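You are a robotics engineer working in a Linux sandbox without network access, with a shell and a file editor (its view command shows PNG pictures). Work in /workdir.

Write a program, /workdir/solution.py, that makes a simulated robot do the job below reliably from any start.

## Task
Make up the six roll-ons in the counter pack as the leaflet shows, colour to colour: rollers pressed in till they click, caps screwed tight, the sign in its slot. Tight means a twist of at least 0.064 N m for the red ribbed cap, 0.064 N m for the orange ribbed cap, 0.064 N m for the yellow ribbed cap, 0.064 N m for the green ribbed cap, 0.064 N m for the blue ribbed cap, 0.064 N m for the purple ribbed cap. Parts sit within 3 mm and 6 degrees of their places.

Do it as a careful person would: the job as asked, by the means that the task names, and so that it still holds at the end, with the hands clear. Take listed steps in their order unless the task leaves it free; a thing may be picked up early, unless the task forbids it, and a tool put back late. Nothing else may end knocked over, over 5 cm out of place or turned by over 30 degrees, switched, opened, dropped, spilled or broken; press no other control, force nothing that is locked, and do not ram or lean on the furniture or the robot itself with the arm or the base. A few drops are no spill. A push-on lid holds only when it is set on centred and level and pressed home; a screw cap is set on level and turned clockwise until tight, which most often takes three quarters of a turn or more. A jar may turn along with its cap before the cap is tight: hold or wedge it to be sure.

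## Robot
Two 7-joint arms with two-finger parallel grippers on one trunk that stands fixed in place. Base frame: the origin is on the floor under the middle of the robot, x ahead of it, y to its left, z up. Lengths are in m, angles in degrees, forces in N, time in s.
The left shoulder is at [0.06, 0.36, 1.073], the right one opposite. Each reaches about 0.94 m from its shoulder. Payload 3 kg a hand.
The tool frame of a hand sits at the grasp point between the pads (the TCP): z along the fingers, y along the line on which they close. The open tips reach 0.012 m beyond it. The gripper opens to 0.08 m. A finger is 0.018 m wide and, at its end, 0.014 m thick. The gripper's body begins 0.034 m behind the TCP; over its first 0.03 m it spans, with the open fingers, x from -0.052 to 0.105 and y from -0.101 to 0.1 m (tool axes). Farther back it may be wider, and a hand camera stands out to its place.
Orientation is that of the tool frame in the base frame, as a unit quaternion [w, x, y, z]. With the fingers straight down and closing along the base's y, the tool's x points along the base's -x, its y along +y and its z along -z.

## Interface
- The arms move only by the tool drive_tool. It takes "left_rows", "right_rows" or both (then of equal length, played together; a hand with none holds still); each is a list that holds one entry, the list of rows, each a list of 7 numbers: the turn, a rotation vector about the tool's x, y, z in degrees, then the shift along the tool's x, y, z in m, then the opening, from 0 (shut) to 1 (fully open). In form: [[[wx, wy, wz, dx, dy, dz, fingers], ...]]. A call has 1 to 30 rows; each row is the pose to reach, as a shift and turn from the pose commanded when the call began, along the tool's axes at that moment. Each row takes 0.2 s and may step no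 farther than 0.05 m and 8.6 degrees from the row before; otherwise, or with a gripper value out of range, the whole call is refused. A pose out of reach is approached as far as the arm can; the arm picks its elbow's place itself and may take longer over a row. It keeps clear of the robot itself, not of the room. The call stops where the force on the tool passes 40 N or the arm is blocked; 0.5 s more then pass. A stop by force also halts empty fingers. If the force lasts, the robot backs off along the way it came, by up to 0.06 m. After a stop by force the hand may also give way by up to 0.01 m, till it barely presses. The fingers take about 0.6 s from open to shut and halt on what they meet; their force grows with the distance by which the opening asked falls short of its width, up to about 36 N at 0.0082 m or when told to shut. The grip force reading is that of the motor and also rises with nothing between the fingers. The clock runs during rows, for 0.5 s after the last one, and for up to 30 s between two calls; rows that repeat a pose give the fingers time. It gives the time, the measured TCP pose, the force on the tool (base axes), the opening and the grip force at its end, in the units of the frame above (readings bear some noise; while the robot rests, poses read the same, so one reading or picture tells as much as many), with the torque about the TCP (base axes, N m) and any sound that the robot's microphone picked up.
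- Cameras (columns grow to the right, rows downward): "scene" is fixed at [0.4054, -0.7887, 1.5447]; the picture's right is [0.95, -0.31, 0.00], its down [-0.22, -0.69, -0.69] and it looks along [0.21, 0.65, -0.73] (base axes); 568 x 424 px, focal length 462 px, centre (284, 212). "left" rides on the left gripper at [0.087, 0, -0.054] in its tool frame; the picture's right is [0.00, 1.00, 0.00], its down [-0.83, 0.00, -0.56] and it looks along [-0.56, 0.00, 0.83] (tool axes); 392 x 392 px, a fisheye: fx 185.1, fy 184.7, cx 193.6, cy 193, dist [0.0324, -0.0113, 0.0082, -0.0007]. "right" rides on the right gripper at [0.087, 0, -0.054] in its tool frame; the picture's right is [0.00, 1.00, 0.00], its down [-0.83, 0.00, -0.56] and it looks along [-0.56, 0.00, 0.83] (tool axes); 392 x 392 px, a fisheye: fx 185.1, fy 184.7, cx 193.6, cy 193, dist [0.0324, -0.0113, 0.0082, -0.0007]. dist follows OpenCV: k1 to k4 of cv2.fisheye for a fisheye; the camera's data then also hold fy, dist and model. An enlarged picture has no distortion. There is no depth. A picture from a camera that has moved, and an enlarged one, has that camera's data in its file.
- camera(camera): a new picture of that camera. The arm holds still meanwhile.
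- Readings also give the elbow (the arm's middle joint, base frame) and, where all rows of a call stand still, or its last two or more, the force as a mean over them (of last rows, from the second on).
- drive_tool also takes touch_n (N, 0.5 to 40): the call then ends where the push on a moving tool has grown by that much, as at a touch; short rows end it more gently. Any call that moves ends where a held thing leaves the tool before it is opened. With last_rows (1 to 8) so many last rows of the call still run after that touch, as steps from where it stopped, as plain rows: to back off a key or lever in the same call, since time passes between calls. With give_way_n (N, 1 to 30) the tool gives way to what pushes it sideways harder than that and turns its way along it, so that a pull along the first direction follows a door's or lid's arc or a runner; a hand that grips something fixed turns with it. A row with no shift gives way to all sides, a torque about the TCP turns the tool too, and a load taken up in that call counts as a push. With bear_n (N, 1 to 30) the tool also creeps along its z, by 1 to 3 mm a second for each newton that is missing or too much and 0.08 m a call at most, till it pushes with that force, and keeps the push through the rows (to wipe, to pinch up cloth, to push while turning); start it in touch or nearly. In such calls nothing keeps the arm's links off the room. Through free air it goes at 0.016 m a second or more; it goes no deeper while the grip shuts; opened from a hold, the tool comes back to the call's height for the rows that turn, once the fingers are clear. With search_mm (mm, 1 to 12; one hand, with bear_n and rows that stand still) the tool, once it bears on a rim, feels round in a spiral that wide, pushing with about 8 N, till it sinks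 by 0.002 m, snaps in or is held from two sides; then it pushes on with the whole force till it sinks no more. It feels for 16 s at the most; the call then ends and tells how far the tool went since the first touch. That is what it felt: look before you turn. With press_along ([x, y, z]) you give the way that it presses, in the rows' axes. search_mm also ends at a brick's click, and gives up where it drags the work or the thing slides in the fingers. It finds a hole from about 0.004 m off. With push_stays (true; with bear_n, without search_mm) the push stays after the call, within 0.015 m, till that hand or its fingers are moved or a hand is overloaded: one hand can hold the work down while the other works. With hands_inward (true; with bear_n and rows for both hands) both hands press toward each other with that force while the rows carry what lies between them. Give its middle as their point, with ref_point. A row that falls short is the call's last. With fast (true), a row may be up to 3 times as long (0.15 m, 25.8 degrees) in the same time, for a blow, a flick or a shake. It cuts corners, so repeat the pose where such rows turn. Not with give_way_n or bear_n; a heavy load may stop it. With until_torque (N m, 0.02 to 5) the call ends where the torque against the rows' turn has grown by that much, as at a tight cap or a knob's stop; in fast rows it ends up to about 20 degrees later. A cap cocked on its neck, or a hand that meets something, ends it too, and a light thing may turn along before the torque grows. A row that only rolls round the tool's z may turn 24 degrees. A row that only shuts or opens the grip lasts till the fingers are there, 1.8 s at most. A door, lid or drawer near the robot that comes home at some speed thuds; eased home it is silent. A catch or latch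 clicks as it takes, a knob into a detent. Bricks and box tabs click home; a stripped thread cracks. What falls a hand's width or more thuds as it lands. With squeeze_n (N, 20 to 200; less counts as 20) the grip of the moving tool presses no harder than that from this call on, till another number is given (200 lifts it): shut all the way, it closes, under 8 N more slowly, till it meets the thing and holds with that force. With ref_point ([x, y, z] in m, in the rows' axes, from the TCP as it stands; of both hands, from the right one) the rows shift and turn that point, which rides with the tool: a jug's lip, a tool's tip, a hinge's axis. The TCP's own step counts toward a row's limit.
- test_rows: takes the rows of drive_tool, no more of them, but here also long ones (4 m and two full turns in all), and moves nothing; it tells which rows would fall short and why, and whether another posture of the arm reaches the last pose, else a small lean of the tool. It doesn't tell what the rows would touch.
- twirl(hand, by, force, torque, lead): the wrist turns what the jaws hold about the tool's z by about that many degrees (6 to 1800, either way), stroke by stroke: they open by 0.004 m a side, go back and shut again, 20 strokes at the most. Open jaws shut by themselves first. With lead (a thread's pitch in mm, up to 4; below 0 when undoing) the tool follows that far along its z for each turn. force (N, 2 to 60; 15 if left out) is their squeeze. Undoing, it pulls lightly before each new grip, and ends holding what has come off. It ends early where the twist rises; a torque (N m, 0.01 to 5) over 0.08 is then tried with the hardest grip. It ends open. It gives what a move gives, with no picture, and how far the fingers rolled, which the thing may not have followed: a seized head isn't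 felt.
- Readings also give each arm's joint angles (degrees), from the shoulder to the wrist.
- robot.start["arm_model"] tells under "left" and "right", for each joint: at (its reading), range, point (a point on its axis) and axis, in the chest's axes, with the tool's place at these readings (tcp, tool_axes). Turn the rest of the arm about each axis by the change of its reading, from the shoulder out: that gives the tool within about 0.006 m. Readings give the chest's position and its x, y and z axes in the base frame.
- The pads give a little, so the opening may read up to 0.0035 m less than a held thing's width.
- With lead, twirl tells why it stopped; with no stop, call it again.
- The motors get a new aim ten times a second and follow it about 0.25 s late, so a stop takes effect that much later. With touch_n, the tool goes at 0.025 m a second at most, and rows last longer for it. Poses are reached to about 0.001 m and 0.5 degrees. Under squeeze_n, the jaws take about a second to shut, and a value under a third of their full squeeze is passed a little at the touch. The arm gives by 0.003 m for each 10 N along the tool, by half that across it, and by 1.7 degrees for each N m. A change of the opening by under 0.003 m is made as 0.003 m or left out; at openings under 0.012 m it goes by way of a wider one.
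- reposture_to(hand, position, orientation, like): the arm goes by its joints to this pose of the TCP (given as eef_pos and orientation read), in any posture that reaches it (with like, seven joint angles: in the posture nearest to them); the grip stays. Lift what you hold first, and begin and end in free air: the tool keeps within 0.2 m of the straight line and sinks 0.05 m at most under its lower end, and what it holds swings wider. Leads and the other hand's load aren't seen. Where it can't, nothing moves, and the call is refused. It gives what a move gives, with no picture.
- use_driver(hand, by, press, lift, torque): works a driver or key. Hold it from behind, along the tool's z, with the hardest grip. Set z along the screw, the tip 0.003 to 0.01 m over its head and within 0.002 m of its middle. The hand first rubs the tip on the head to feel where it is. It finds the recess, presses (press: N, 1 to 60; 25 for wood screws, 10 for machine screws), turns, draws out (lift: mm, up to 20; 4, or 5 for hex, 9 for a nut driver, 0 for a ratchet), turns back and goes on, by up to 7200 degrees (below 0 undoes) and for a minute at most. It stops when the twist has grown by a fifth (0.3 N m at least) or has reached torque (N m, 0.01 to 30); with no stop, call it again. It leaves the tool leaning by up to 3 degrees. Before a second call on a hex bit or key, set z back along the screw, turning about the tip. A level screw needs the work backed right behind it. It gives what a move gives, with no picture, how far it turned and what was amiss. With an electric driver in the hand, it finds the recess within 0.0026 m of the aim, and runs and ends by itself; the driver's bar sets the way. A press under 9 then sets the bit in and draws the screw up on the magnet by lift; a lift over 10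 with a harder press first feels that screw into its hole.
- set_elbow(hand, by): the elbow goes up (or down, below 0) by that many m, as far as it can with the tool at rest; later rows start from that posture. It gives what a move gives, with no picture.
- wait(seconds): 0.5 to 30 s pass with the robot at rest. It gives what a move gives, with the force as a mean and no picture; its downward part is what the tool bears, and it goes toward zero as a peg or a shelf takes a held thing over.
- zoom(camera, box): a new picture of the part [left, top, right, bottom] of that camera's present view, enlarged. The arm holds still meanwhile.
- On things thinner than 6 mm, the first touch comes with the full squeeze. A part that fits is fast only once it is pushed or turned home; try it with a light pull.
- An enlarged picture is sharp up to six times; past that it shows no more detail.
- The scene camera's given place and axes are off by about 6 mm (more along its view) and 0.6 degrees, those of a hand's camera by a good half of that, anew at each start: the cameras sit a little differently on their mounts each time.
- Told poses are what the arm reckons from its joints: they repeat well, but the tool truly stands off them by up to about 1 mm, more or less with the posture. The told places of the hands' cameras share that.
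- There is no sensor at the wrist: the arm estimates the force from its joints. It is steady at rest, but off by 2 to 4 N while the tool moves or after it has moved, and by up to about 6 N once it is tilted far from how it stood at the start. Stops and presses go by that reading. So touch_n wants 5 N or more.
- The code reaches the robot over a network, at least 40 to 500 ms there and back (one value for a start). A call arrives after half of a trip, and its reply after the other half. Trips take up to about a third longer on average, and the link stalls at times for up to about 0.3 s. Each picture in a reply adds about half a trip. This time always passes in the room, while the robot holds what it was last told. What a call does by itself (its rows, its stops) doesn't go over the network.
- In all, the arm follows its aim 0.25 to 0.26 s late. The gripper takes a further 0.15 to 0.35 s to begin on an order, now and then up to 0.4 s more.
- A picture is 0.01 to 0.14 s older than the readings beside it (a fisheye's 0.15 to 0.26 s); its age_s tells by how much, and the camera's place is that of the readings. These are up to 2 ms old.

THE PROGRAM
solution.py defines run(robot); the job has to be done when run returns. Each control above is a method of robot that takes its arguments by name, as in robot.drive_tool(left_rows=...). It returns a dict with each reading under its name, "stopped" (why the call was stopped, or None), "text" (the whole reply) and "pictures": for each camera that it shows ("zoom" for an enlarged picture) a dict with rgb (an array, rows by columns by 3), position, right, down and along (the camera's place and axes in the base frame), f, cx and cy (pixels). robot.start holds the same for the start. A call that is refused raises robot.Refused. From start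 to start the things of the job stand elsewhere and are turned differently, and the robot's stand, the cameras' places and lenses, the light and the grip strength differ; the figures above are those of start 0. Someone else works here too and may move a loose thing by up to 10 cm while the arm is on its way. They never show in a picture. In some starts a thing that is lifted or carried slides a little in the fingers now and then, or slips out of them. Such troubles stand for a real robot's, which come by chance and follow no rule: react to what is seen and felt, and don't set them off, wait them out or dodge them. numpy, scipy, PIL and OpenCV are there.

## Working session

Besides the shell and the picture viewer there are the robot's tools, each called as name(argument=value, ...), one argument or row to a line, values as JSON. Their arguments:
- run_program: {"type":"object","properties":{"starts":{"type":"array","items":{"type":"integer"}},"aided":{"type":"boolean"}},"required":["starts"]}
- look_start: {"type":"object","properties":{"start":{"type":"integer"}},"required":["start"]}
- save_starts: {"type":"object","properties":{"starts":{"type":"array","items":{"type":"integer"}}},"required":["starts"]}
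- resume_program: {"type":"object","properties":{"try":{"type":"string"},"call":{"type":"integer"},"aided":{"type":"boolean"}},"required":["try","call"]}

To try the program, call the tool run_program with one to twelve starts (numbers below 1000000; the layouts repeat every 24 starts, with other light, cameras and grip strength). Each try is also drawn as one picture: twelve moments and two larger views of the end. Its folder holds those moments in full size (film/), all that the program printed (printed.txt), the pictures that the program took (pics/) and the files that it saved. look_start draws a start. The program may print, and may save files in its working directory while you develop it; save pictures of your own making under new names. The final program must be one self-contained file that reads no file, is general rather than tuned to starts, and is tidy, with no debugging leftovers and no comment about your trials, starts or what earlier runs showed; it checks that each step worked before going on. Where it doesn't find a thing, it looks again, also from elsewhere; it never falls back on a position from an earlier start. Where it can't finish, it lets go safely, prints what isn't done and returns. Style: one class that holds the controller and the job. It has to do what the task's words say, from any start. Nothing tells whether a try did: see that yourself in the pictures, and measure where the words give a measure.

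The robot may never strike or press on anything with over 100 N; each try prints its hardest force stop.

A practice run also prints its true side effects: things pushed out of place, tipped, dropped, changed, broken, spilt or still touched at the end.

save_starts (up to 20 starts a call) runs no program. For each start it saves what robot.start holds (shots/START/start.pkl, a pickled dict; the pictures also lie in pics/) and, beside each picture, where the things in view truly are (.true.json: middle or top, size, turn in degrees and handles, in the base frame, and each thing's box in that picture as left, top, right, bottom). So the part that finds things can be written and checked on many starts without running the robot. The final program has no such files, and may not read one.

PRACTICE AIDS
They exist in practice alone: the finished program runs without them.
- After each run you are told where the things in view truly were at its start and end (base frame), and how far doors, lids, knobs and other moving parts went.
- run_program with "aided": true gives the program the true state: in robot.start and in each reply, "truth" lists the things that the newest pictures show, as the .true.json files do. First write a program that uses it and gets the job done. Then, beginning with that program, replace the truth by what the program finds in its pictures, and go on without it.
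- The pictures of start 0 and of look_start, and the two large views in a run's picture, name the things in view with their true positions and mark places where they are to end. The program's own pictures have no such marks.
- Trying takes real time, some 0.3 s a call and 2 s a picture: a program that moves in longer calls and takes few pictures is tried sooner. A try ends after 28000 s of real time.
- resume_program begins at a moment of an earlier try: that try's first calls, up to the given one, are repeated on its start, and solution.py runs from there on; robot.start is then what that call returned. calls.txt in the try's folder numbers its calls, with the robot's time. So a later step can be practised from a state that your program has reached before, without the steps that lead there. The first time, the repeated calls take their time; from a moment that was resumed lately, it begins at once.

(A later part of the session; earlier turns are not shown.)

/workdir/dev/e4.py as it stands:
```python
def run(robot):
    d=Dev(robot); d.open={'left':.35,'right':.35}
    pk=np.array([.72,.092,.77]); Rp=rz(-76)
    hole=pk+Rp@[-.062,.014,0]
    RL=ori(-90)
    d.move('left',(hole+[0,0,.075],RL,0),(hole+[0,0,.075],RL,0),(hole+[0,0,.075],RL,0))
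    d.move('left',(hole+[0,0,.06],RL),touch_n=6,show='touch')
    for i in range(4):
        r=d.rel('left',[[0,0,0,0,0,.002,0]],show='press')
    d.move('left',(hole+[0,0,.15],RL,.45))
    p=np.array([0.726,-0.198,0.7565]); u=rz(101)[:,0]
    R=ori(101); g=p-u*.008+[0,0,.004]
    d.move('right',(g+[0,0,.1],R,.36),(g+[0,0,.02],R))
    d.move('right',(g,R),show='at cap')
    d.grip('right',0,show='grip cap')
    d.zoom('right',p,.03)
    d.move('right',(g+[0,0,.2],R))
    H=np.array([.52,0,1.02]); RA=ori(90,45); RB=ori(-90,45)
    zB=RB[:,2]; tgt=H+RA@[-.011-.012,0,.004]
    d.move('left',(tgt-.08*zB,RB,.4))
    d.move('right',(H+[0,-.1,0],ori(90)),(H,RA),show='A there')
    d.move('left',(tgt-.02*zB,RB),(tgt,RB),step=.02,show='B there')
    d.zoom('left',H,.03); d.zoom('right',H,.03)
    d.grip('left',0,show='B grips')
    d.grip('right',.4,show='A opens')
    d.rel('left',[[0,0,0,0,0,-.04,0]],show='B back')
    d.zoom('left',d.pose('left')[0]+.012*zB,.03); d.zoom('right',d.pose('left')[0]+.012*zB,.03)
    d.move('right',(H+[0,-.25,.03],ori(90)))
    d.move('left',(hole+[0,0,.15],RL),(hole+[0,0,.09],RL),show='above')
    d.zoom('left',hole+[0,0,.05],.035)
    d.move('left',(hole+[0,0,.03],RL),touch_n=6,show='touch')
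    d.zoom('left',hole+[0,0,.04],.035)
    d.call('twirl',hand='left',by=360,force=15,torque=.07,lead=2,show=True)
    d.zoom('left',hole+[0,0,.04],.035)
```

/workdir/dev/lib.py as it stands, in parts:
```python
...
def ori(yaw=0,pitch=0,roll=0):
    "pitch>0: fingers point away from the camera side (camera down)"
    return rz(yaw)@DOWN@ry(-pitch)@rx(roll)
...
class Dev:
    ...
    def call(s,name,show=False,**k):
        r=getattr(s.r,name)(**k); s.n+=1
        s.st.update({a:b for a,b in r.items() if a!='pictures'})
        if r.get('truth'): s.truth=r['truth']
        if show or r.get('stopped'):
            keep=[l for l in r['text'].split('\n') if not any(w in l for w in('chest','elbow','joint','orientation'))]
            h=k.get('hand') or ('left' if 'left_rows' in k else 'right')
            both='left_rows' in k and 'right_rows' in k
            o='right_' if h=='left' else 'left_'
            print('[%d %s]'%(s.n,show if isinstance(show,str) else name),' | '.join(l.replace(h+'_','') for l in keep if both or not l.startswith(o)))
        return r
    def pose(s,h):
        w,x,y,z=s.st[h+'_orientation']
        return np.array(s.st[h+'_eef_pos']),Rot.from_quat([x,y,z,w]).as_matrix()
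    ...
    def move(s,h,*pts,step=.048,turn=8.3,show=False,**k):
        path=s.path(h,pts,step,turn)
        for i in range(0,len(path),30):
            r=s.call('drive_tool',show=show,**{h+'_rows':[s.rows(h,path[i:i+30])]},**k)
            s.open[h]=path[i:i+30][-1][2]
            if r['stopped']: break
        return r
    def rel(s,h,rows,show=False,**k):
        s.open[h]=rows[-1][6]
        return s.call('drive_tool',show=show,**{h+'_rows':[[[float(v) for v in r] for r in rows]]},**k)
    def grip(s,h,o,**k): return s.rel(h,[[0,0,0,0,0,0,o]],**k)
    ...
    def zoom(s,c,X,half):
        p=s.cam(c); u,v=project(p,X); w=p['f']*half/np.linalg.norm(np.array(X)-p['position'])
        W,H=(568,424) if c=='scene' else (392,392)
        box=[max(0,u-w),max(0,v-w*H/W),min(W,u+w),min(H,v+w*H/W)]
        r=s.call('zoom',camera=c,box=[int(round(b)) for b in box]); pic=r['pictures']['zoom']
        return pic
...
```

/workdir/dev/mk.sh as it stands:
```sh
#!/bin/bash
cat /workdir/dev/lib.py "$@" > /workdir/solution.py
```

resume_program(
  try="007_start2",
  call=44,
  aided=true,
)

```text
start 2: the program ran to its end; ended at 108 s after 29 calls; force stops 1, the hardest at 40 N; side effects: none; picture: runs/008_start2/film.png
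truly, at the start (base frame, m): counter pack middle [0.72, 0.092, 0.755], turned -76.0 degrees; red slim bottle middle [0.589, 0.484, 0.778], turned -121.0 degrees; orange slim bottle middle [0.62, 0.289, 0.778], turned 27.0 degrees; yellow slim bottle middle [0.771, 0.531, 0.756], turned 103.0 degrees; green slim bottle middle [0.624, 0.357, 0.778], turned -88.0 degrees; blue slim bottle middle [0.767, 0.337, 0.778], turned 40.0 degrees; purple slim bottle middle [0.61, 0.333, 0.765], turned -25.0 degrees; black sign middle [0.788, 0.433, 0.805], turned -78.0 degrees; roller plug middle [0.802, -0.264, 0.753], turned 101.0 degrees; red ribbed cap middle [0.725, -0.197, 0.757], turned 12.0 degrees; roller plug middle [0.607, -0.386, 0.747], turned -172.0 degrees; orange ribbed cap middle [0.679, -0.334, 0.757], turned -146.0 degrees; roller plug middle [0.825, -0.321, 0.753], turned -178.0 degrees; yellow ribbed cap middle [0.923, -0.166, 0.75], turned -151.0 degrees; roller plug middle [0.595, -0.127, 0.753], turned -177.0 degrees; green ribbed cap middle [0.545, -0.244, 0.75], turned -126.0 degrees
truly, at the end (base frame, m): counter pack middle [0.72, 0.092, 0.755], turned -76.0 degrees; red slim bottle middle [0.719, 0.156, 0.778], turned -170.0 degrees; orange slim bottle middle [0.62, 0.289, 0.778], turned 27.0 degrees; yellow slim bottle middle [0.771, 0.531, 0.756], turned 103.0 degrees; green slim bottle middle [0.624, 0.357, 0.778], turned -88.0 degrees; blue slim bottle middle [0.767, 0.337, 0.778], turned 40.0 degrees; purple slim bottle middle [0.61, 0.333, 0.765], turned -27.0 degrees; black sign middle [0.788, 0.433, 0.805], turned -78.0 degrees; roller plug middle [0.805, -0.264, 0.753], turned 101.0 degrees; red ribbed cap middle [0.75, 0.117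, 0.784], turned -127.0 degrees; roller plug middle [0.607, -0.386, 0.747], turned -172.0 degrees; orange ribbed cap middle [0.681, -0.334, 0.757], turned -146.0 degrees; roller plug middle [0.826, -0.322, 0.753], turned -178.0 degrees; yellow ribbed cap middle [0.923, -0.166, 0.75], turned -151.0 degrees; roller plug middle [0.719, 0.156, 0.814], turned 165.0 degrees; green ribbed cap middle [0.545, -0.244, 0.75], turned -126.0 degrees
, 1.2, 13.5] | moment: [-0.17, -0.17, 0.12] | opening: 0.0 | grasp_force: 20.8
[9 at cap] t: 66.7 | eef_pos: [0.7277, -0.2058, 0.7699] | force: [1.0, -0.3, 1.2] | moment: [-0.01, 0.26, -0.09] | opening: 0.0284 | grasp_force: 0.8 | stops so far: 1, the hardest at 40 N | stopped in row 1 (right hand): the force on the tool passed its limit at 40 N (the readings are from after the stop); the commanded pose is now the measured one
[10 grip cap] t: 67.9 | eef_pos: [0.7278, -0.2056, 0.7696] | force: [1.7, 0.4, -0.2] | mean force: [1.48, 0.24, 0.72] | moment: [0.02, 0.03, -0.18] | opening: 0.0194 | grasp_force: 26.8 | stops so far: 1, the hardest at 40 N
[14 A there] t: 74.6 | eef_pos: [0.5198, 0.0, 1.0201] | force: [1.4, 0.1, 0.4] | moment: [0.02, -0.05, -0.01] | opening: 0.0194 | grasp_force: 27.4 | stops so far: 1, the hardest at 40 N
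[15 B there] t: 76.4 | eef_pos: [0.5198, 0.0186, 1.0334] | force: [0.1, 1.1, 0.8] | moment: [-0.01, -0.07, 0.08] | opening: 0.032 | grasp_force: 0.1 | stops so far: 1, the hardest at 40 N
[18 B grips] t: 78.1 | eef_pos: [0.5199, 0.0189, 1.0334] | force: [0.7, 1.1, 0.6] | mean force: [0.47, 1.14, 0.72] | moment: [-0.05, -0.08, 0.06] | opening: 0.0198 | grasp_force: 27.1 | stops so far: 1, the hardest at 40 N
[19 A opens] t: 79.3 | eef_pos: [0.5198, -0.0002, 1.0201] | force: [1.2, -0.1, 0.1] | mean force: [1.07, -0.13, 0.08] | moment: [0.05, -0.09, 0.07] | opening: 0.0324 | grasp_force: 0.0 | stops so far: 1, the hardest at 40 N
[20 B back] t: 80.9 | eef_pos: [0.5204, 0.0466, 1.0619] | force: [0.6, 0.8, 0.3] | moment: [-0.04, 0.01, 0.16] | opening: 0.0198 | grasp_force: 27.4 | stops so far: 1, the hardest at 40 N
[24 above] t: 85.6 | eef_pos: [0.7187, 0.1557, 0.8609] | force: [-0.2, 0.7, 0.7] | moment: [-0.14, -0.12, -0.04] | opening: 0.0198 | grasp_force: 28.0 | stops so far: 1, the hardest at 40 N
[26 touch] t: 87.0 | eef_pos: [0.7184, 0.1554, 0.853] | force: [0.6, 0.6, 2.0] | moment: [-0.24, -0.11, -0.06] | opening: 0.0198 | grasp_force: 26.9 | stops so far: 1, the hardest at 40 N | stopped in row 1 (left hand): the force on the tool changed by as much as was asked; the commanded pose now lies on the row's line, as far along as the tool got
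[28 twirl] t: 108.2 | eef_pos: [0.7182, 0.1552, 0.849] | force: [-0.3, -0.4, 1.4] | mean force: [-0.42, -0.42, 1.47] | moment: [0.09, -0.17, 0.03] | opening: 0.0 | grasp_force: 2.0 | stops so far: 1, the hardest at 40 N | fingers rolled: 140.0 | strokes: 2 | stopped: the grip shut on nothing
```

```bash
cd /workdir; head -9 runs/008*/printed.txt | cut -c1-500; python3 dev/sheet.py last all 4 340
```

```text
[2 touch] t: 58.6 | eef_pos: [0.719, 0.1561, 0.8364] | force: [0.4, 0.0, 2.5] | moment: [-0.13, -0.08, 0.14] | opening: 0.0 | grasp_force: 21.0 | stopped in row 1 (left hand): the force on the tool changed by as much as was asked; the commanded pose now lies on the row's line, as far along as the tool got
[3 press] t: 59.4 | eef_pos: [0.7193, 0.1559, 0.8363] | force: [0.1, 0.3, 5.1] | moment: [-0.15, -0.1, 0.13] | opening: 0.0 | grasp_force: 21.5
[4 press] t: 60.2 | eef_pos: [0.7198, 0.1558, 0.8363] | force: [0.1, 1.1, 8.2] | moment: [-0.19, -0.1, 0.15] | opening: 0.0 | grasp_force: 21.3
[5 press] t: 61.0 | eef_pos: [0.7203, 0.1556, 0.8362] | force: [-0.3, 1.1, 10.4] | moment: [-0.2, -0.13, 0.14] | opening: 0.0 | grasp_force: 20.9
[6 press] t: 61.8 | eef_pos: [0.7202, 0.1552, 0.8361] | force: [-0.5, 1.2, 13.5] | moment: [-0.17, -0.17, 0.12] | opening: 0.0 | grasp_force: 20.8
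[9 at cap] t: 66.7 | eef_pos: [0.7277, -0.2058, 0.7699] | force: [1.0, -0.3, 1.2] | moment: [-0.01, 0.26, -0.09] | opening: 0.0284 | grasp_force: 0.8 | stops so far: 1, the hardest at 40 N | stopped in row 1 (right hand): the force on the tool passed its limit at 40 N (the readings are from after the stop); the commanded pose is now the measured one
[10 grip cap] t: 67.9 | eef_pos: [0.7278, -0.2056, 0.7696] | force: [1.7, 0.4, -0.2] | mean force: [1.48, 0.24, 0.72] | moment: [0.02, 0.03, -0.18] | opening: 0.0194 | grasp_force: 26.8 | stops so far: 1, the hardest at 40 N
[14 A there] t: 74.6 | eef_pos: [0.5198, 0.0, 1.0201] | force: [1.4, 0.1, 0.4] | moment: [0.02, -0.05, -0.01] | opening: 0.0194 | grasp_force: 27.4 | stops so far: 1, the hardest at 40 N
[15 B there] t: 76.4 | eef_pos: [0.5198, 0.0186, 1.0334] | force: [0.1, 1.1, 0.8] | moment: [-0.01, -0.07, 0.08] | opening: 0.032 | grasp_force: 0.1 | stops so far: 1, the hardest at 40 N
```

View /workdir/tmp/a.png

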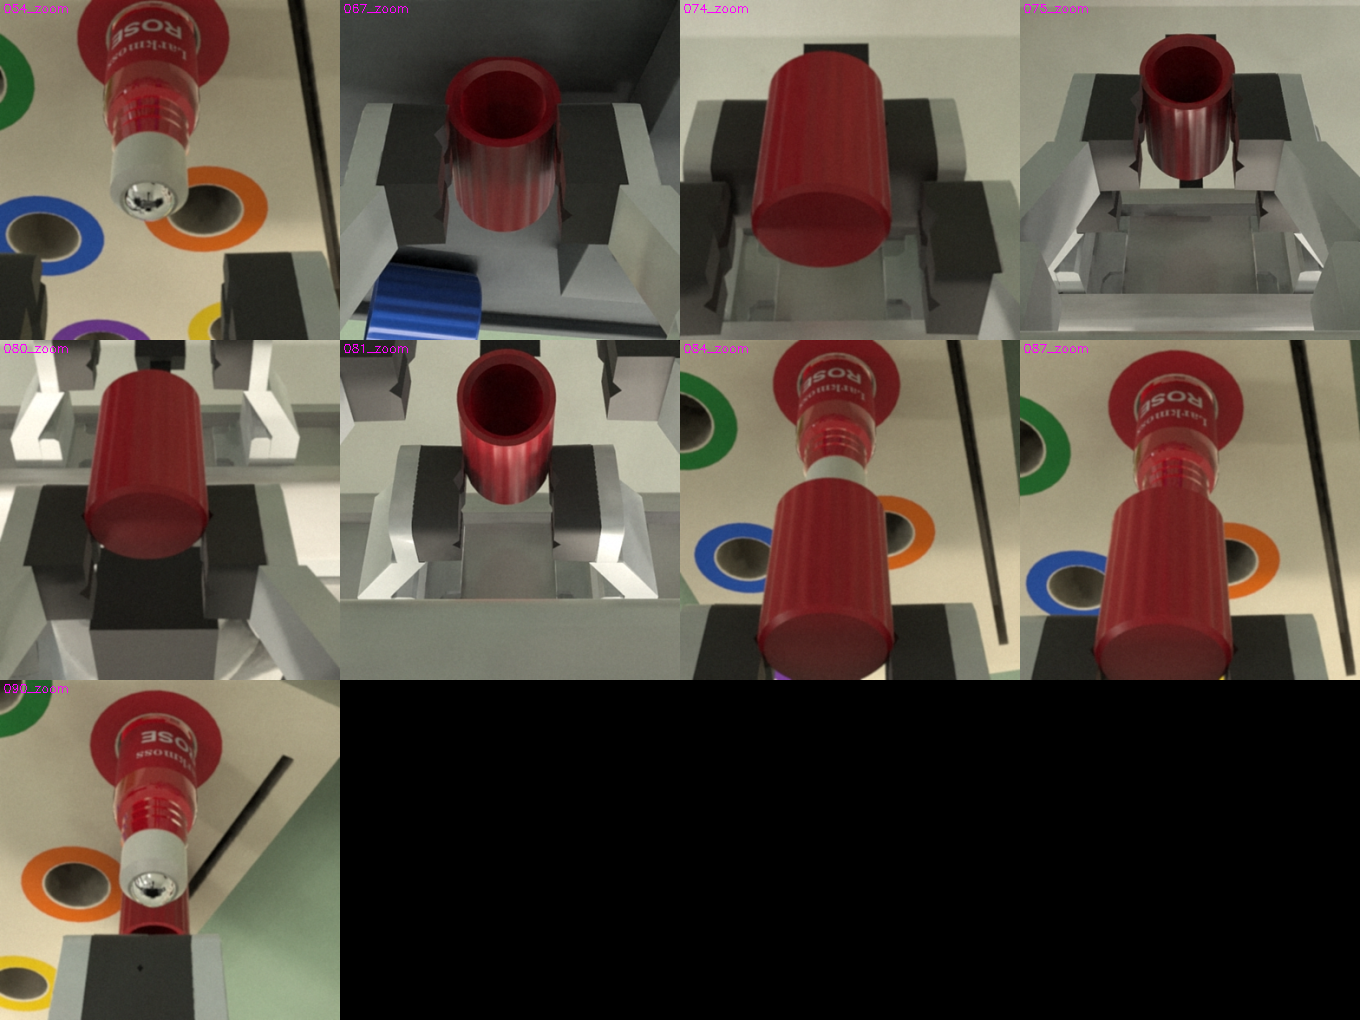

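```bash
cd /workdir/dev; python3 - <<'E'
s=open('e4.py').read()
s=s.replace("""    for i in range(4):
        r=d.rel('left',[[0,0,0,0,0,.002,0]],show='press')
""","""    for f in (15,22,30):
        r=d.rel('left',[[0,0,0,0,0,0,0]]*12,bear_n=f,show='press')
    d.rel('left',[[0,0,0,0,0,-.03,0]])
""").replace("g=p-u*.008+[0,0,.004]","g=p-u*.008+[.002,0,.004]").replace("R,.36)","R,.33)").replace("(g,R),show='at cap'","(g,R),touch_n=6,show='at cap'")
s=s.replace("    d.call('twirl',hand='left',by=360,force=15,torque=.07,lead=2,show=True)\n    d.zoom('left',hole+[0,0,.04],.035)\n","")
s=s.replace("    d.zoom('left',H,.03); d.zoom('right',H,.03)\n","")
open('e4.py','w').write(s)
s=open('lib.py').read()
s=s.replace("('chest','elbow','joint','orientation')","('chest','elbow','joint','orientation','stops so far')")
open('lib.py','w').write(s)
E
./mk.sh e4.py
```

```text
(no output)
```

resume_program(
  try="007_start2",
  call=44,
  aided=true,
)

```text
start 2: the program ran to its end; ended at 93 s after 25 calls; force stops 0; side effects: ro cap red is still touched; picture: runs/009_start2/film.png
truly, at the start (base frame, m): counter pack middle [0.72, 0.092, 0.755], turned -76.0 degrees; red slim bottle middle [0.589, 0.484, 0.778], turned -121.0 degrees; orange slim bottle middle [0.62, 0.289, 0.778], turned 27.0 degrees; yellow slim bottle middle [0.771, 0.531, 0.756], turned 103.0 degrees; green slim bottle middle [0.624, 0.357, 0.778], turned -88.0 degrees; blue slim bottle middle [0.767, 0.337, 0.778], turned 40.0 degrees; purple slim bottle middle [0.61, 0.333, 0.765], turned -25.0 degrees; black sign middle [0.788, 0.433, 0.805], turned -78.0 degrees; roller plug middle [0.802, -0.264, 0.753], turned 101.0 degrees; red ribbed cap middle [0.725,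 -0.197, 0.757], turned 12.0 degrees; roller plug middle [0.607, -0.386, 0.747], turned -172.0 degrees; orange ribbed cap middle [0.679, -0.334, 0.757], turned -146.0 degrees; roller plug middle [0.825, -0.321, 0.753], turned -178.0 degrees; yellow ribbed cap middle [0.923, -0.166, 0.75], turned -151.0 degrees; roller plug middle [0.595, -0.127, 0.753], turned -177.0 degrees; green ribbed cap middle [0.545, -0.244, 0.75], turned -126.0 degrees
truly, at the end (base frame, m): counter pack middle [0.719, 0.092, 0.755], turned -76.0 degrees; red slim bottle middle [0.718, 0.156, 0.778], turned -171.0 degrees; orange slim bottle middle [0.62, 0.289, 0.778], turned 27.0 degrees; green slim bottle middle [0.624, 0.357, 0.778], turned -88.0 degrees; blue slim bottle middle [0.767, 0.337, 0.778], turned 40.0 degrees; purple slim bottle middle [0.61, 0.333, 0.765], turned -27.0 degrees; black sign middle [0.788, 0.433, 0.805], turned -78.0 degrees; roller plug middle [0.803, -0.265, 0.753], turned 101.0 degrees; red ribbed cap middle [0.719, 0.156, 0.82], turned 14.0 degrees; roller plug middle [0.607, -0.386, 0.747], turned -172.0 degrees; orange ribbed cap middle [0.68, -0.334, 0.757], turned -146.0 degrees; roller plug middle [0.825, -0.322, 0.753], turned -178.0 degrees; yellow ribbed cap middle [0.923, -0.166, 0.75], turned -151.0 degrees; roller plug middle [0.718, 0.156, 0.813], turned -59.0 degrees; green ribbed cap middle [0.545, -0.244, 0.75], turned -126.0 degrees; roller plug middle [0.713, -0.372, 0.747], turned 58.0 degrees
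[2 touch] t: 58.5 | eef_pos: [0.7181, 0.156, 0.8367] | force: [0.3, 1.0, 2.7] | moment: [-0.24, -0.14, 0.11] | opening: 0.0 | grasp_force: 21.2 | stopped in row 1 (left hand): the force on the tool changed by as much as was asked; the commanded pose now lies on the row's line, as far along as the tool got
[3 press] t: 61.5 | eef_pos: [0.7206, 0.1552, 0.8358] | force: [-1.0, 0.4, 14.8] | mean force: [-0.88, 0.24, 13.25] | moment: [-0.18, -0.16, 0.12] | opening: 0.0 | grasp_force: 21.6
[4 press] t: 64.5 | eef_pos: [0.7213, 0.1547, 0.8349] | force: [-1.9, 0.0, 22.3] | mean force: [-2.03, 0.26, 21.13] | moment: [-0.17, -0.17, 0.09] | opening: 0.0 | grasp_force: 21.2 | heard: snap
[5 press] t: 67.5 | eef_pos: [0.7222, 0.1542, 0.835] | force: [-2.3, 0.4, 29.7] | mean force: [-3.0, 0.27, 29.35] | moment: [-0.14, -0.19, 0.08] | opening: 0.0 | grasp_force: 21.0
[9 at cap] t: 73.7 | eef_pos: [0.73, -0.2064, 0.7607] | force: [0.5, 0.7, -0.6] | moment: [-0.04, -0.06, -0.09] | opening: 0.0256 | grasp_force: 0.1
[10 grip cap] t: 74.9 | eef_pos: [0.7299, -0.2064, 0.7605] | force: [0.3, 1.4, -0.5] | mean force: [0.35, 1.08, -0.46] | moment: [-0.07, -0.06, -0.12] | opening: 0.0198 | grasp_force: 27.0
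[14 A there] t: 81.4 | eef_pos: [0.5192, -0.0004, 1.0204] | force: [1.8, -0.5, -2.8] | moment: [0.26, -0.02, 0.01] | opening: 0.0198 | grasp_force: 27.3
[15 B there] t: 83.0 | eef_pos: [0.5203, 0.0186, 1.0337] | force: [0.0, 1.3, 0.3] | moment: [-0.19, -0.18, 0.1] | opening: 0.032 | grasp_force: 0.1
[16 B grips] t: 84.2 | eef_pos: [0.52, 0.0187, 1.0336] | force: [-1.5, 1.6, 1.1] | mean force: [-0.81, 1.53, 0.91] | moment: [-0.18, -0.19, 0.09] | opening: 0.0202 | grasp_force: 26.8
[17 A opens] t: 85.4 | eef_pos: [0.5193, -0.0004, 1.0206] | force: [0.7, -0.9, -1.4] | mean force: [1.17, -0.67, -1.6] | moment: [0.16, -0.13, -0.04] | opening: 0.0317 | grasp_force: 0.1
[18 B back] t: 86.4 | eef_pos: [0.5201, 0.0473, 1.061] | force: [1.3, 1.4, -0.1] | moment: [-0.31, -0.19, -0.09] | opening: 0.0202 | grasp_force: 26.7
[22 above] t: 90.9 | eef_pos: [0.7186, 0.1565, 0.86] | force: [-0.3, 0.0, -0.5] | moment: [-0.21, -0.15, -0.04] | opening: 0.0202 | grasp_force: 26.7
[24 touch] t: 93.1 | eef_pos: [0.7187, 0.1558, 0.833] | force: [0.6, -0.2, 1.7] | moment: [-0.17, 0.06, -0.18] | opening: 0.0202 | grasp_force: 27.2 | stopped in row 2 (left hand): the force on the tool changed by as much as was asked; the commanded pose now lies on the row's line, as far along as the tool got
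```

```bash
cd /workdir; head -5 runs/009*/printed.txt | cut -c1-500; tail -2 runs/009*/calls.txt; python3 dev/sheet.py last all 6 260
```

```text
[2 touch] t: 58.5 | eef_pos: [0.7181, 0.156, 0.8367] | force: [0.3, 1.0, 2.7] | moment: [-0.24, -0.14, 0.11] | opening: 0.0 | grasp_force: 21.2 | stopped in row 1 (left hand): the force on the tool changed by as much as was asked; the commanded pose now lies on the row's line, as far along as the tool got
[3 press] t: 61.5 | eef_pos: [0.7206, 0.1552, 0.8358] | force: [-1.0, 0.4, 14.8] | mean force: [-0.88, 0.24, 13.25] | moment: [-0.18, -0.16, 0.12] | opening: 0.0 | grasp_force: 21.6
[4 press] t: 64.5 | eef_pos: [0.7213, 0.1547, 0.8349] | force: [-1.9, 0.0, 22.3] | mean force: [-2.03, 0.26, 21.13] | moment: [-0.17, -0.17, 0.09] | opening: 0.0 | grasp_force: 21.2 | heard: snap
[5 press] t: 67.5 | eef_pos: [0.7222, 0.1542, 0.835] | force: [-2.3, 0.4, 29.7] | mean force: [-3.0, 0.27, 29.35] | moment: [-0.14, -0.19, 0.08] | opening: 0.0 | grasp_force: 21.0
[9 at cap] t: 73.7 | eef_pos: [0.73, -0.2064, 0.7607] | force: [0.5, 0.7, -0.6] | moment: [-0.04, -0.06, -0.09] | opening: 0.0256 | grasp_force: 0.1
68 93.1 s drive_tool
69 93.2 s zoom
```

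View /workdir/tmp/a.png

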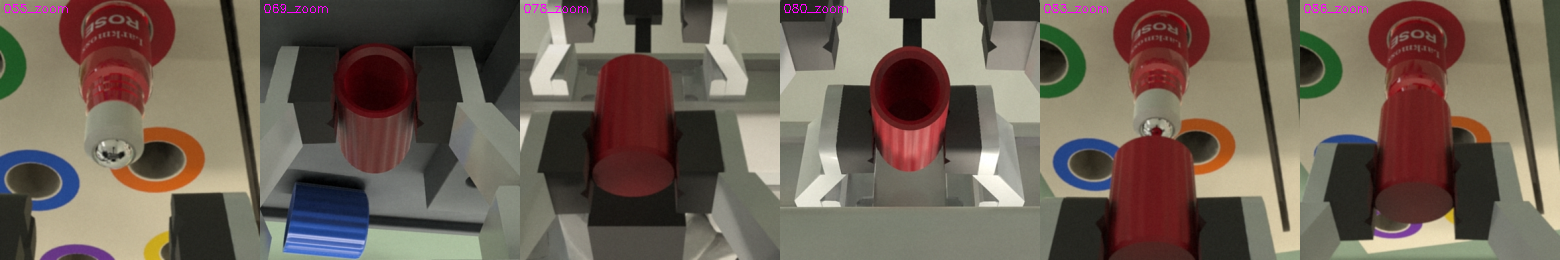

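```bash
cd /workdir/dev; cat > e5.py <<'E'
def run(robot):
    d=Dev(robot); d.open={'left':0,'right':.35}
    d.call('wait',seconds=.5)
    hole=np.array([.7186,.1556,.77])
    for i in range(4):
        r=d.call('twirl',hand='left',by=200,force=15,torque=.07,lead=2,show=True)
        d.zoom('left',hole+[0,0,.035],.035)
        print([(t['name'],t['centre'],t['yaw']) for t in d.truth if 'red' in t['name']])
E
./mk.sh e5.py
```

```text
(no output)
```

resume_program(
  try="009_start2",
  call=69,
  aided=true,
)

```text
start 2: the program ran to its end; ended at 165 s after 9 calls; force stops 0; side effects: none; picture: runs/010_start2/film.png
truly, at the start (base frame, m): counter pack middle [0.72, 0.092, 0.755], turned -76.0 degrees; red slim bottle middle [0.589, 0.484, 0.778], turned -121.0 degrees; orange slim bottle middle [0.62, 0.289, 0.778], turned 27.0 degrees; yellow slim bottle middle [0.771, 0.531, 0.756], turned 103.0 degrees; green slim bottle middle [0.624, 0.357, 0.778], turned -88.0 degrees; blue slim bottle middle [0.767, 0.337, 0.778], turned 40.0 degrees; purple slim bottle middle [0.61, 0.333, 0.765], turned -25.0 degrees; black sign middle [0.788, 0.433, 0.805], turned -78.0 degrees; roller plug middle [0.802, -0.264, 0.753], turned 101.0 degrees; red ribbed cap middle [0.725, -0.197, 0.757], turned 12.0 degrees; roller plug middle [0.607, -0.386, 0.747], turned -172.0 degrees; orange ribbed cap middle [0.679, -0.334, 0.757], turned -146.0 degrees; roller plug middle [0.825, -0.321, 0.753], turned -178.0 degrees; yellow ribbed cap middle [0.923, -0.166, 0.75], turned -151.0 degrees; roller plug middle [0.595, -0.127, 0.753], turned -177.0 degrees; green ribbed cap middle [0.545, -0.244, 0.75], turned -126.0 degrees
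truly, at the end (base frame, m): counter pack middle [0.718, 0.092, 0.755], turned -75.0 degrees; red slim bottle middle [0.716, 0.156, 0.778], turned 179.0 degrees; orange slim bottle middle [0.62, 0.289, 0.778], turned 27.0 degrees; green slim bottle middle [0.624, 0.357, 0.778], turned -88.0 degrees; blue slim bottle middle [0.767, 0.337, 0.778], turned 40.0 degrees; purple slim bottle middle [0.61, 0.333, 0.765], turned -27.0 degrees; roller plug middle [0.803, -0.265, 0.753], turned 101.0 degrees; red ribbed cap middle [0.716, 0.156, 0.82], turned -67.0 degrees; roller plug middle [0.607, -0.386, 0.747], turned -172.0 degrees; orange ribbed cap middle [0.68, -0.334, 0.757], turned -146.0 degrees; roller plug middle [0.825, -0.322, 0.753], turned -178.0 degrees; yellow ribbed cap middle [0.923, -0.166, 0.75], turned -151.0 degrees; roller plug middle [0.716, 0.156, 0.813], turned -69.0 degrees; green ribbed cap middle [0.545, -0.244, 0.75], turned -126.0 degrees; roller plug middle [0.713, -0.372, 0.747], turned 58.0 degrees; blue ribbed cap middle [0.733, -0.122, 0.757], turned -95.0 degrees
[2 twirl] t: 111.7 | eef_pos: [0.7181, 0.1557, 0.8327] | force: [0.7, 0.1, 0.2] | mean force: [0.34, 0.0, 0.39] | moment: [-0.05, -0.05, -0.02] | opening: 0.032 | grasp_force: 0.0 | fingers rolled: 200.0 | strokes: 3
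[('red slim bottle', [0.719, 0.155, 0.778], -3.0), ('red ribbed cap', [0.719, 0.155, 0.82], 173.0)]
[4 twirl] t: 129.8 | eef_pos: [0.7176, 0.1562, 0.8328] | force: [0.2, -1.0, 0.7] | mean force: [0.01, -0.63, 0.87] | moment: [0.1, -0.05, 0.03] | opening: 0.032 | grasp_force: 0.0 | fingers rolled: 200.0 | strokes: 3
[('red slim bottle', [0.717, 0.155, 0.778], -164.0), ('red ribbed cap', [0.717, 0.155, 0.82], -27.0)]
[6 twirl] t: 147.9 | eef_pos: [0.7166, 0.1557, 0.8331] | force: [-0.7, 0.0, 0.4] | mean force: [-0.72, -0.11, 0.37] | moment: [-0.05, -0.29, 0.02] | opening: 0.032 | grasp_force: 0.0 | fingers rolled: 200.0 | strokes: 3
[('red slim bottle', [0.717, 0.155, 0.778], 8.0), ('red ribbed cap', [0.717, 0.155, 0.82], 133.0)]
[8 twirl] t: 165.3 | eef_pos: [0.7163, 0.1558, 0.8327] | force: [0.5, -0.4, -0.4] | mean force: [0.55, -0.36, 0.5] | moment: [-0.03, -0.04, 0.09] | opening: 0.032 | grasp_force: 0.1 | fingers rolled: 200.0 | strokes: 2
[('red slim bottle', [0.716, 0.156, 0.778], 179.0), ('red ribbed cap', [0.716, 0.156, 0.82], -67.0)]
```

```bash
cd /workdir; python3 dev/sheet.py last all 6 260
```

```text
(no output)
```

View /workdir/tmp/a.png

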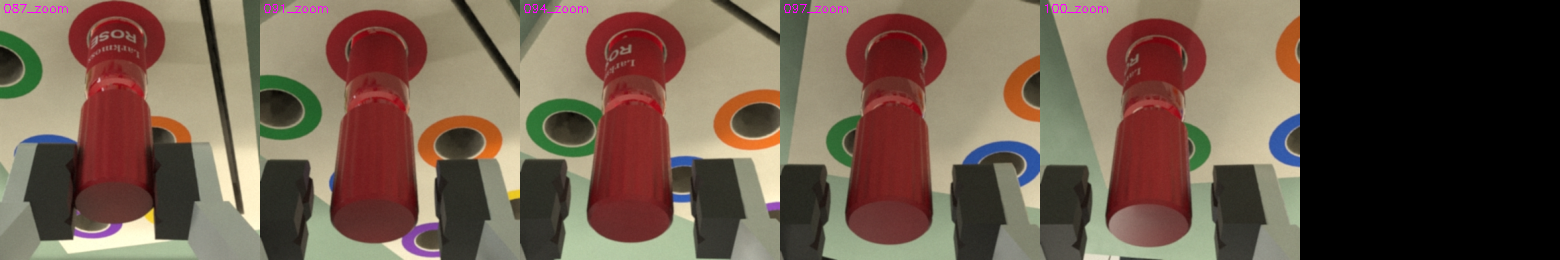

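```bash
cd /workdir/dev; cat > e5.py <<'E'
def run(robot):
    d=Dev(robot); d.open={'left':0,'right':.35}
    d.call('wait',seconds=.5)
    hole=np.array([.7186,.1556,.77])
    def rep():
        d.zoom('left',hole+[0,0,.035],.035)
        T=[t for t in d.truth if 'red' in t['name'] or 'pack' in t['name']]
        print('   ',[(t['centre'],t['yaw'],t['tilt']) for t in T], 'rel',(T[2]['yaw']-T[1]['yaw'])%360)
    rep()
    for F in (10,10,20,20):
        d.grip('left',.38)
        p,R=d.pose('left')
        d.move('left',([.7186,.1556,.829],ori(-45)),(None,ori(45)),turn=22)
        d.grip('left',0)
        d.rel('left',[[0,0,0,0,0,0,0]]*8+[[0,0,8*i,0,0,0,0] for i in range(1,21)],bear_n=F,show='turn%d'%F)
        rep()
        d.rel('left',[[0,0,0,0,0,-.0005*F,0]],show='relax')
E
./mk.sh e5.py
```

```text
(no output)
```

resume_program(
  try="009_start2",
  call=69,
  aided=true,
)

```text
start 2: the program ran to its end; ended at 142 s after 26 calls; force stops 0; side effects: ro cap red is still touched; picture: runs/011_start2/film.png
truly, at the start (base frame, m): counter pack middle [0.72, 0.092, 0.755], turned -76.0 degrees; red slim bottle middle [0.589, 0.484, 0.778], turned -121.0 degrees; orange slim bottle middle [0.62, 0.289, 0.778], turned 27.0 degrees; yellow slim bottle middle [0.771, 0.531, 0.756], turned 103.0 degrees; green slim bottle middle [0.624, 0.357, 0.778], turned -88.0 degrees; blue slim bottle middle [0.767, 0.337, 0.778], turned 40.0 degrees; purple slim bottle middle [0.61, 0.333, 0.765], turned -25.0 degrees; black sign middle [0.788, 0.433, 0.805], turned -78.0 degrees; roller plug middle [0.802, -0.264, 0.753], turned 101.0 degrees; red ribbed cap middle [0.725, -0.197, 0.757], turned 12.0 degrees; roller plug middle [0.607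, -0.386, 0.747], turned -172.0 degrees; orange ribbed cap middle [0.679, -0.334, 0.757], turned -146.0 degrees; roller plug middle [0.825, -0.321, 0.753], turned -178.0 degrees; yellow ribbed cap middle [0.923, -0.166, 0.75], turned -151.0 degrees; roller plug middle [0.595, -0.127, 0.753], turned -177.0 degrees; green ribbed cap middle [0.545, -0.244, 0.75], turned -126.0 degrees
truly, at the end (base frame, m): counter pack middle [0.72, 0.092, 0.755], turned -76.0 degrees; red slim bottle middle [0.719, 0.156, 0.778], turned 177.0 degrees; orange slim bottle middle [0.62, 0.289, 0.778], turned 27.0 degrees; green slim bottle middle [0.624, 0.357, 0.778], turned -88.0 degrees; purple slim bottle middle [0.61, 0.333, 0.765], turned -27.0 degrees; black sign middle [0.788, 0.433, 0.805], turned -78.0 degrees; roller plug middle [0.803, -0.265, 0.753], turned 101.0 degrees; red ribbed cap middle [0.72, 0.155, 0.815], turned 100.0 degrees; roller plug middle [0.607, -0.386, 0.747], turned -172.0 degrees; orange ribbed cap middle [0.68, -0.334, 0.757], turned -146.0 degrees; roller plug middle [0.825, -0.322, 0.753], turned -178.0 degrees; yellow ribbed cap middle [0.923, -0.166, 0.75], turned -151.0 degrees; green ribbed cap middle [0.545, -0.244, 0.75], turned -126.0 degrees; roller plug middle [0.713, -0.372, 0.747], turned 58.0 degrees; blue ribbed cap middle [0.733, -0.122, 0.757], turned -95.0 degrees; roller plug middle [0.793, -0.132, 0.753], turned 51.0 degrees
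    [([0.719, 0.092, 0.755], -76.0, 0), ([0.717, 0.155, 0.778], -171.0, 1), ([0.718, 0.155, 0.82], 14.0, 1)] rel 185.0
[6 turn10] t: 104.9 | eef_pos: [0.7185, 0.1554, 0.827] | force: [-2.0, 1.6, 8.9] | moment: [-0.25, -0.03, 0.12] | opening: 0.0205 | grasp_force: 27.0
    [([0.719, 0.092, 0.755], -76.0, 0), ([0.718, 0.156, 0.778], -176.0, 0), ([0.719, 0.156, 0.819], -147.0, 0)] rel 29.0
[8 relax] t: 105.9 | eef_pos: [0.718, 0.1558, 0.8272] | force: [-0.6, 1.0, 1.5] | moment: [-0.21, -0.08, 0.11] | opening: 0.0205 | grasp_force: 27.2
[12 turn10] t: 117.0 | eef_pos: [0.719, 0.1552, 0.8276] | force: [-2.5, 1.4, 9.2] | moment: [-0.12, 0.13, 0.17] | opening: 0.0198 | grasp_force: 26.3
    [([0.719, 0.092, 0.755], -76.0, 0), ([0.719, 0.155, 0.778], -179.0, 1), ([0.719, 0.155, 0.818], 53.0, 1)] rel 232.0
[14 relax] t: 118.0 | eef_pos: [0.7188, 0.1552, 0.8278] | force: [-0.4, 0.6, 0.8] | moment: [-0.22, -0.05, 0.14] | opening: 0.0198 | grasp_force: 26.9
[18 turn20] t: 128.8 | eef_pos: [0.7192, 0.1546, 0.8266] | force: [-4.5, -0.4, 18.5] | moment: [-0.04, 0.02, 0.04] | opening: 0.0202 | grasp_force: 27.3
    [([0.72, 0.092, 0.755], -76.0, 0), ([0.719, 0.155, 0.778], 179.0, 1), ([0.72, 0.155, 0.816], -103.0, 1)] rel 78.0
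[20 relax] t: 129.7 | eef_pos: [0.7186, 0.1558, 0.8266] | force: [0.9, -2.0, 3.5] | moment: [-0.15, -0.19, 0.01] | opening: 0.0202 | grasp_force: 26.9
[24 turn20] t: 140.8 | eef_pos: [0.7205, 0.1548, 0.8251] | force: [-5.7, 0.2, 19.7] | moment: [0.06, -0.03, 0.07] | opening: 0.0205 | grasp_force: 26.9
    [([0.72, 0.092, 0.755], -76.0, 0), ([0.719, 0.155, 0.778], 177.0, 1), ([0.72, 0.155, 0.815], 100.0, 1)] rel 283.0
[26 relax] t: 141.7 | eef_pos: [0.7196, 0.1553, 0.8253] | force: [-0.9, -0.5, 4.2] | moment: [-0.02, -0.25, 0.04] | opening: 0.0202 | grasp_force: 27.0
```

```bash
cd /workdir/dev; cat > e5.py <<'E'
def run(robot):
    d=Dev(robot); d.open={'left':0,'right':.35}
    d.call('wait',seconds=.5)
    hole=np.array([.7186,.1556,.77])
    def rep(r):
        d.zoom('left',hole+[0,0,.035],.035)
        T=[t for t in d.truth if 'red' in t['name'] or 'pack' in t['name']]
        print(r['left_eef_pos'],r['left_force'],r['left_moment'],r['left_joint angles'][6],r.get('heard'),(r['stopped'] or '')[:60],[(t['centre'][2],t['yaw']) for t in T], 'rel',(T[2]['yaw']-T[1]['yaw'])%360)
    d.grip('left',.38)
    d.move('left',([.7186,.1556,.826],ori(-45)),(None,ori(45)),turn=22)
    d.grip('left',0)
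    rep(d.rel('left',[[0,0,0,0,0,0,0]]*12,bear_n=15))
    for k in range(12):
        rep(d.rel('left',[[0,0,4*i,0,0,0,0] for i in range(1,6)],bear_n=15))
E
./mk.sh e5.py; tail -1 ../runs/011*/calls.txt
```

```text
95 141.7 s drive_tool
```

resume_program(
  try="011_start2",
  call=95,
  aided=true,
)

```text
start 2: the program ran to its end; ended at 172 s after 30 calls; force stops 0; side effects: ro cap red is still touched; picture: runs/012_start2/film.png
truly, at the start (base frame, m): counter pack middle [0.72, 0.092, 0.755], turned -76.0 degrees; red slim bottle middle [0.589, 0.484, 0.778], turned -121.0 degrees; orange slim bottle middle [0.62, 0.289, 0.778], turned 27.0 degrees; yellow slim bottle middle [0.771, 0.531, 0.756], turned 103.0 degrees; green slim bottle middle [0.624, 0.357, 0.778], turned -88.0 degrees; blue slim bottle middle [0.767, 0.337, 0.778], turned 40.0 degrees; purple slim bottle middle [0.61, 0.333, 0.765], turned -25.0 degrees; black sign middle [0.788, 0.433, 0.805], turned -78.0 degrees; roller plug middle [0.802, -0.264, 0.753], turned 101.0 degrees; red ribbed cap middle [0.725, -0.197, 0.757], turned 12.0 degrees; roller plug middle [0.607, -0.386, 0.747], turned -172.0 degrees; orange ribbed cap middle [0.679, -0.334, 0.757], turned -146.0 degrees; roller plug middle [0.825, -0.321, 0.753], turned -178.0 degrees; yellow ribbed cap middle [0.923, -0.166, 0.75], turned -151.0 degrees; roller plug middle [0.595, -0.127, 0.753], turned -177.0 degrees; green ribbed cap middle [0.545, -0.244, 0.75], turned -126.0 degrees
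truly, at the end (base frame, m): counter pack middle [0.72, 0.092, 0.755], turned -76.0 degrees; red slim bottle middle [0.72, 0.155, 0.778], turned 34.0 degrees; orange slim bottle middle [0.62, 0.289, 0.778], turned 27.0 degrees; green slim bottle middle [0.624, 0.357, 0.778], turned -88.0 degrees; purple slim bottle middle [0.61, 0.333, 0.765], turned -27.0 degrees; black sign middle [0.788, 0.433, 0.805], turned -78.0 degrees; roller plug middle [0.803, -0.265, 0.753], turned 101.0 degrees; red ribbed cap middle [0.72, 0.154, 0.814], turned -136.0 degrees; roller plug middle [0.607, -0.386, 0.747], turned -172.0 degrees; orange ribbed cap middle [0.68, -0.334, 0.757], turned -146.0 degrees; roller plug middle [0.825, -0.322, 0.753], turned -178.0 degrees; yellow ribbed cap middle [0.923, -0.166, 0.75], turned -151.0 degrees; green ribbed cap middle [0.545, -0.244, 0.75], turned -126.0 degrees; roller plug middle [0.713, -0.372, 0.747], turned 58.0 degrees; blue ribbed cap middle [0.733, -0.122, 0.757], turned -95.0 degrees; roller plug middle [0.793, -0.132, 0.753], turned 51.0 degrees
[0.7205, 0.155, 0.8262] [-3.5, 2.5, 15.2] [0.05, -0.21, 0.04] 52.3 None  [(0.755, -76.0), (0.778, 180.0), (0.815, 103.0)] rel 283.0
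[0.7205, 0.155, 0.8259] [-1.6, 0.1, 14.1] [-0.01, -0.2, -0.11] 34.6 None  [(0.755, -76.0), (0.778, 179.0), (0.815, 83.0)] rel 264.0
[0.7206, 0.1547, 0.8257] [-2.5, 1.1, 14.7] [-0.17, -0.25, 0.18] 16.7 None  [(0.755, -76.0), (0.778, 179.0), (0.815, 63.0)] rel 244.0
[0.7207, 0.1552, 0.8252] [-1.6, 0.3, 15.6] [-0.27, -0.18, 0.11] -1.4 None  [(0.755, -76.0), (0.778, 178.0), (0.814, 42.0)] rel 224.0
[0.7207, 0.1544, 0.8252] [-1.5, -0.1, 16.7] [-0.27, -0.15, 0.03] -18.7 None  [(0.755, -76.0), (0.778, 176.0), (0.814, 23.0)] rel 207.0
[0.7203, 0.1543, 0.825] [-2.0, 1.5, 16.2] [-0.21, 0.05, 0.06] -37.0 None  [(0.755, -76.0), (0.778, 168.0), (0.814, 2.0)] rel 194.0
[0.72, 0.154, 0.8248] [-1.9, 0.0, 15.9] [-0.24, 0.18, 0.11] -54.6 None  [(0.755, -76.0), (0.778, 152.0), (0.814, -17.0)] rel 191.0
[0.7199, 0.1539, 0.8247] [-3.1, 1.8, 14.9] [-0.26, 0.31, 0.17] -72.1 None  [(0.755, -76.0), (0.778, 133.0), (0.814, -37.0)] rel 190.0
[0.7198, 0.1541, 0.8247] [-3.4, -0.2, 14.2] [0.02, 0.24, 0.13] -89.9 None  [(0.755, -76.0), (0.778, 113.0), (0.814, -57.0)] rel 190.0
[0.7204, 0.1552, 0.8248] [-3.1, 2.4, 13.7] [-0.24, -0.2, 0.07] -107.5 None  [(0.755, -76.0), (0.778, 94.0), (0.814, -77.0)] rel 189.0
[0.7205, 0.1554, 0.8248] [-2.4, 2.0, 14.5] [-0.21, 0.05, 0.12] -125.7 None  [(0.755, -76.0), (0.778, 74.0), (0.814, -97.0)] rel 189.0
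[0.7207, 0.155, 0.8248] [-0.6, 0.9, 13.5] [-0.07, 0.1, 0.07] -143.1 None  [(0.755, -76.0), (0.778, 54.0), (0.814, -117.0)] rel 189.0
[0.7208, 0.1547, 0.8248] [-1.0, 0.3, 16.1] [-0.16, -0.04, 0.14] -161.2 None  [(0.755, -76.0), (0.778, 34.0), (0.814, -136.0)] rel 190.0
```

```bash
cd /workdir/dev; cat > e5.py <<'E'
def run(robot):
    d=Dev(robot); d.open={'left':0,'right':.35}
    d.call('wait',seconds=.5)
    hole=np.array([.7186,.1556,.77])
    def rel():
        d.zoom('left',hole+[0,0,.035],.035)
        T=[t for t in d.truth if 'red' in t['name'] or 'pack' in t['name']]
        return (T[2]['yaw']-T[1]['yaw'])%360
    def turn(tq,**k):
        j=d.st['left_joint angles'][6]
        r=d.rel('left',[[0,0,3*i,0,0,0,d.open['left']] for i in range(1,11)],until_torque=tq,**k)
        return (tq,round(j-r['left_joint angles'][6]),r.get('heard') or '')
    pr=d.call
    def call(n,show=False,**k):
        r=getattr(robot,n)(**k); d.st.update({a:b for a,b in r.items() if a!='pictures'}); d.truth=r.get('truth') or d.truth; return r
    d.call=call
    d.rel('left',[[0,0,0,0,0,-.008,0]])
    for F in (0,10,15,20,30):
        d.grip('left',.38)
        d.move('left',([.7186,.1556,.826],ori(-45)),(None,ori(45)),turn=22)
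        out=[]
        if F:
            d.grip('left',0)
            d.rel('left',[[0,0,0,0,0,0,0]]*12,bear_n=F)
        for tq in (.02,.04,.06,.08,.10,.13,.16):
            out.append(turn(tq,**({'bear_n':F} if F else {})))
            if F and out[-1][1]>24: break
        print(F,out,d.st['left_force'],'rel',rel())
        if F: d.rel('left',[[0,0,0,0,0,-.0005*F,0]])
E
./mk.sh e5.py; tail -1 ../runs/012*/calls.txt
```

```text
125 171.8 s zoom
```

resume_program(
  try="012_start2",
  call=125,
  aided=true,
)

```text
start 2: the program crashed; ended at 238 s after 45 calls; force stops 0; side effects: none; picture: runs/013_start2/film.png
truly, at the start (base frame, m): counter pack middle [0.72, 0.092, 0.755], turned -76.0 degrees; red slim bottle middle [0.589, 0.484, 0.778], turned -121.0 degrees; orange slim bottle middle [0.62, 0.289, 0.778], turned 27.0 degrees; yellow slim bottle middle [0.771, 0.531, 0.756], turned 103.0 degrees; green slim bottle middle [0.624, 0.357, 0.778], turned -88.0 degrees; blue slim bottle middle [0.767, 0.337, 0.778], turned 40.0 degrees; purple slim bottle middle [0.61, 0.333, 0.765], turned -25.0 degrees; black sign middle [0.788, 0.433, 0.805], turned -78.0 degrees; roller plug middle [0.802, -0.264, 0.753], turned 101.0 degrees; red ribbed cap middle [0.725, -0.197, 0.757], turned 12.0 degrees; roller plug middle [0.607, -0.386, 0.747], turned -172.0 degrees; orange ribbed cap middle [0.679, -0.334, 0.757], turned -146.0 degrees; roller plug middle [0.825, -0.321, 0.753], turned -178.0 degrees; yellow ribbed cap middle [0.923, -0.166, 0.75], turned -151.0 degrees; roller plug middle [0.595, -0.127, 0.753], turned -177.0 degrees; green ribbed cap middle [0.545, -0.244, 0.75], turned -126.0 degrees
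truly, at the end (base frame, m): counter pack middle [0.722, 0.091, 0.755], turned -77.0 degrees; red slim bottle middle [0.722, 0.155, 0.778], turned -66.0 degrees; orange slim bottle middle [0.62, 0.289, 0.778], turned 27.0 degrees; green slim bottle middle [0.624, 0.357, 0.778], turned -88.0 degrees; purple slim bottle middle [0.61, 0.333, 0.765], turned -27.0 degrees; black sign middle [0.788, 0.433, 0.805], turned -78.0 degrees; roller plug middle [0.803, -0.265, 0.753], turned 101.0 degrees; red ribbed cap middle [0.722, 0.155, 0.814], turned 119.0 degrees; roller plug middle [0.607, -0.386, 0.747], turned -172.0 degrees; orange ribbed cap middle [0.68, -0.334, 0.757], turned -146.0 degrees; roller plug middle [0.825, -0.322, 0.753], turned -178.0 degrees; yellow ribbed cap middle [0.923, -0.166, 0.75], turned -151.0 degrees; green ribbed cap middle [0.545, -0.244, 0.75], turned -126.0 degrees; roller plug middle [0.713, -0.372, 0.747], turned 58.0 degrees; blue ribbed cap middle [0.733, -0.122, 0.757], turned -95.0 degrees; roller plug middle [0.793, -0.132, 0.753], turned 51.0 degrees
0 [(0.02, 2, ''), (0.04, 27, ''), (0.06, 3, ''), (0.08, 9, ''), (0.1, 27, ''), (0.13, 27, ''), (0.16, 27, '')] [-0.6, 0.7, 1.7] rel 189.0
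10 [(0.02, 0, ''), (0.04, 2, ''), (0.06, 26, '')] [-2.7, 0.7, 10.2] rel 190.0
15 [(0.02, 0, ''), (0.04, 2, ''), (0.06, 27, '')] [-2.3, -0.4, 12.5] rel 189.0
20 [(0.02, 0, ''), (0.04, 8, ''), (0.06, 2, ''), (0.08, 5, ''), (0.1, 3, ''), (0.13, 3, ''), (0.16, 11, '')] [-1.5, 0.9, 3.0] rel 185.0
Traceback (most recent call last):
  File "solution.py", line 96, in run
    d.move('left',([.7186,.1556,.826],ori(-45)),(None,ori(45)),turn=22)
    ~~~~~~^^^^^^^^^^^^^^^^^^^^^^^^^^^^^^^^^^^^^^^^^^^^^^^^^^^^^^^^^^^^^
  File "solution.py", line 55, in move
    r=s.call('drive_tool',show=show,**{h+'_rows':[s.rows(h,path[i:i+30])]},**k)
  File "solution.py", line 91, in call
    r=getattr(robot,n)(**k); d.st.update({a:b for a,b in r.items() if a!='pictures'}); d.truth=r.get('truth') or d.truth; return r
Refused: row 1 steps farther than a row can; nothing moved
```

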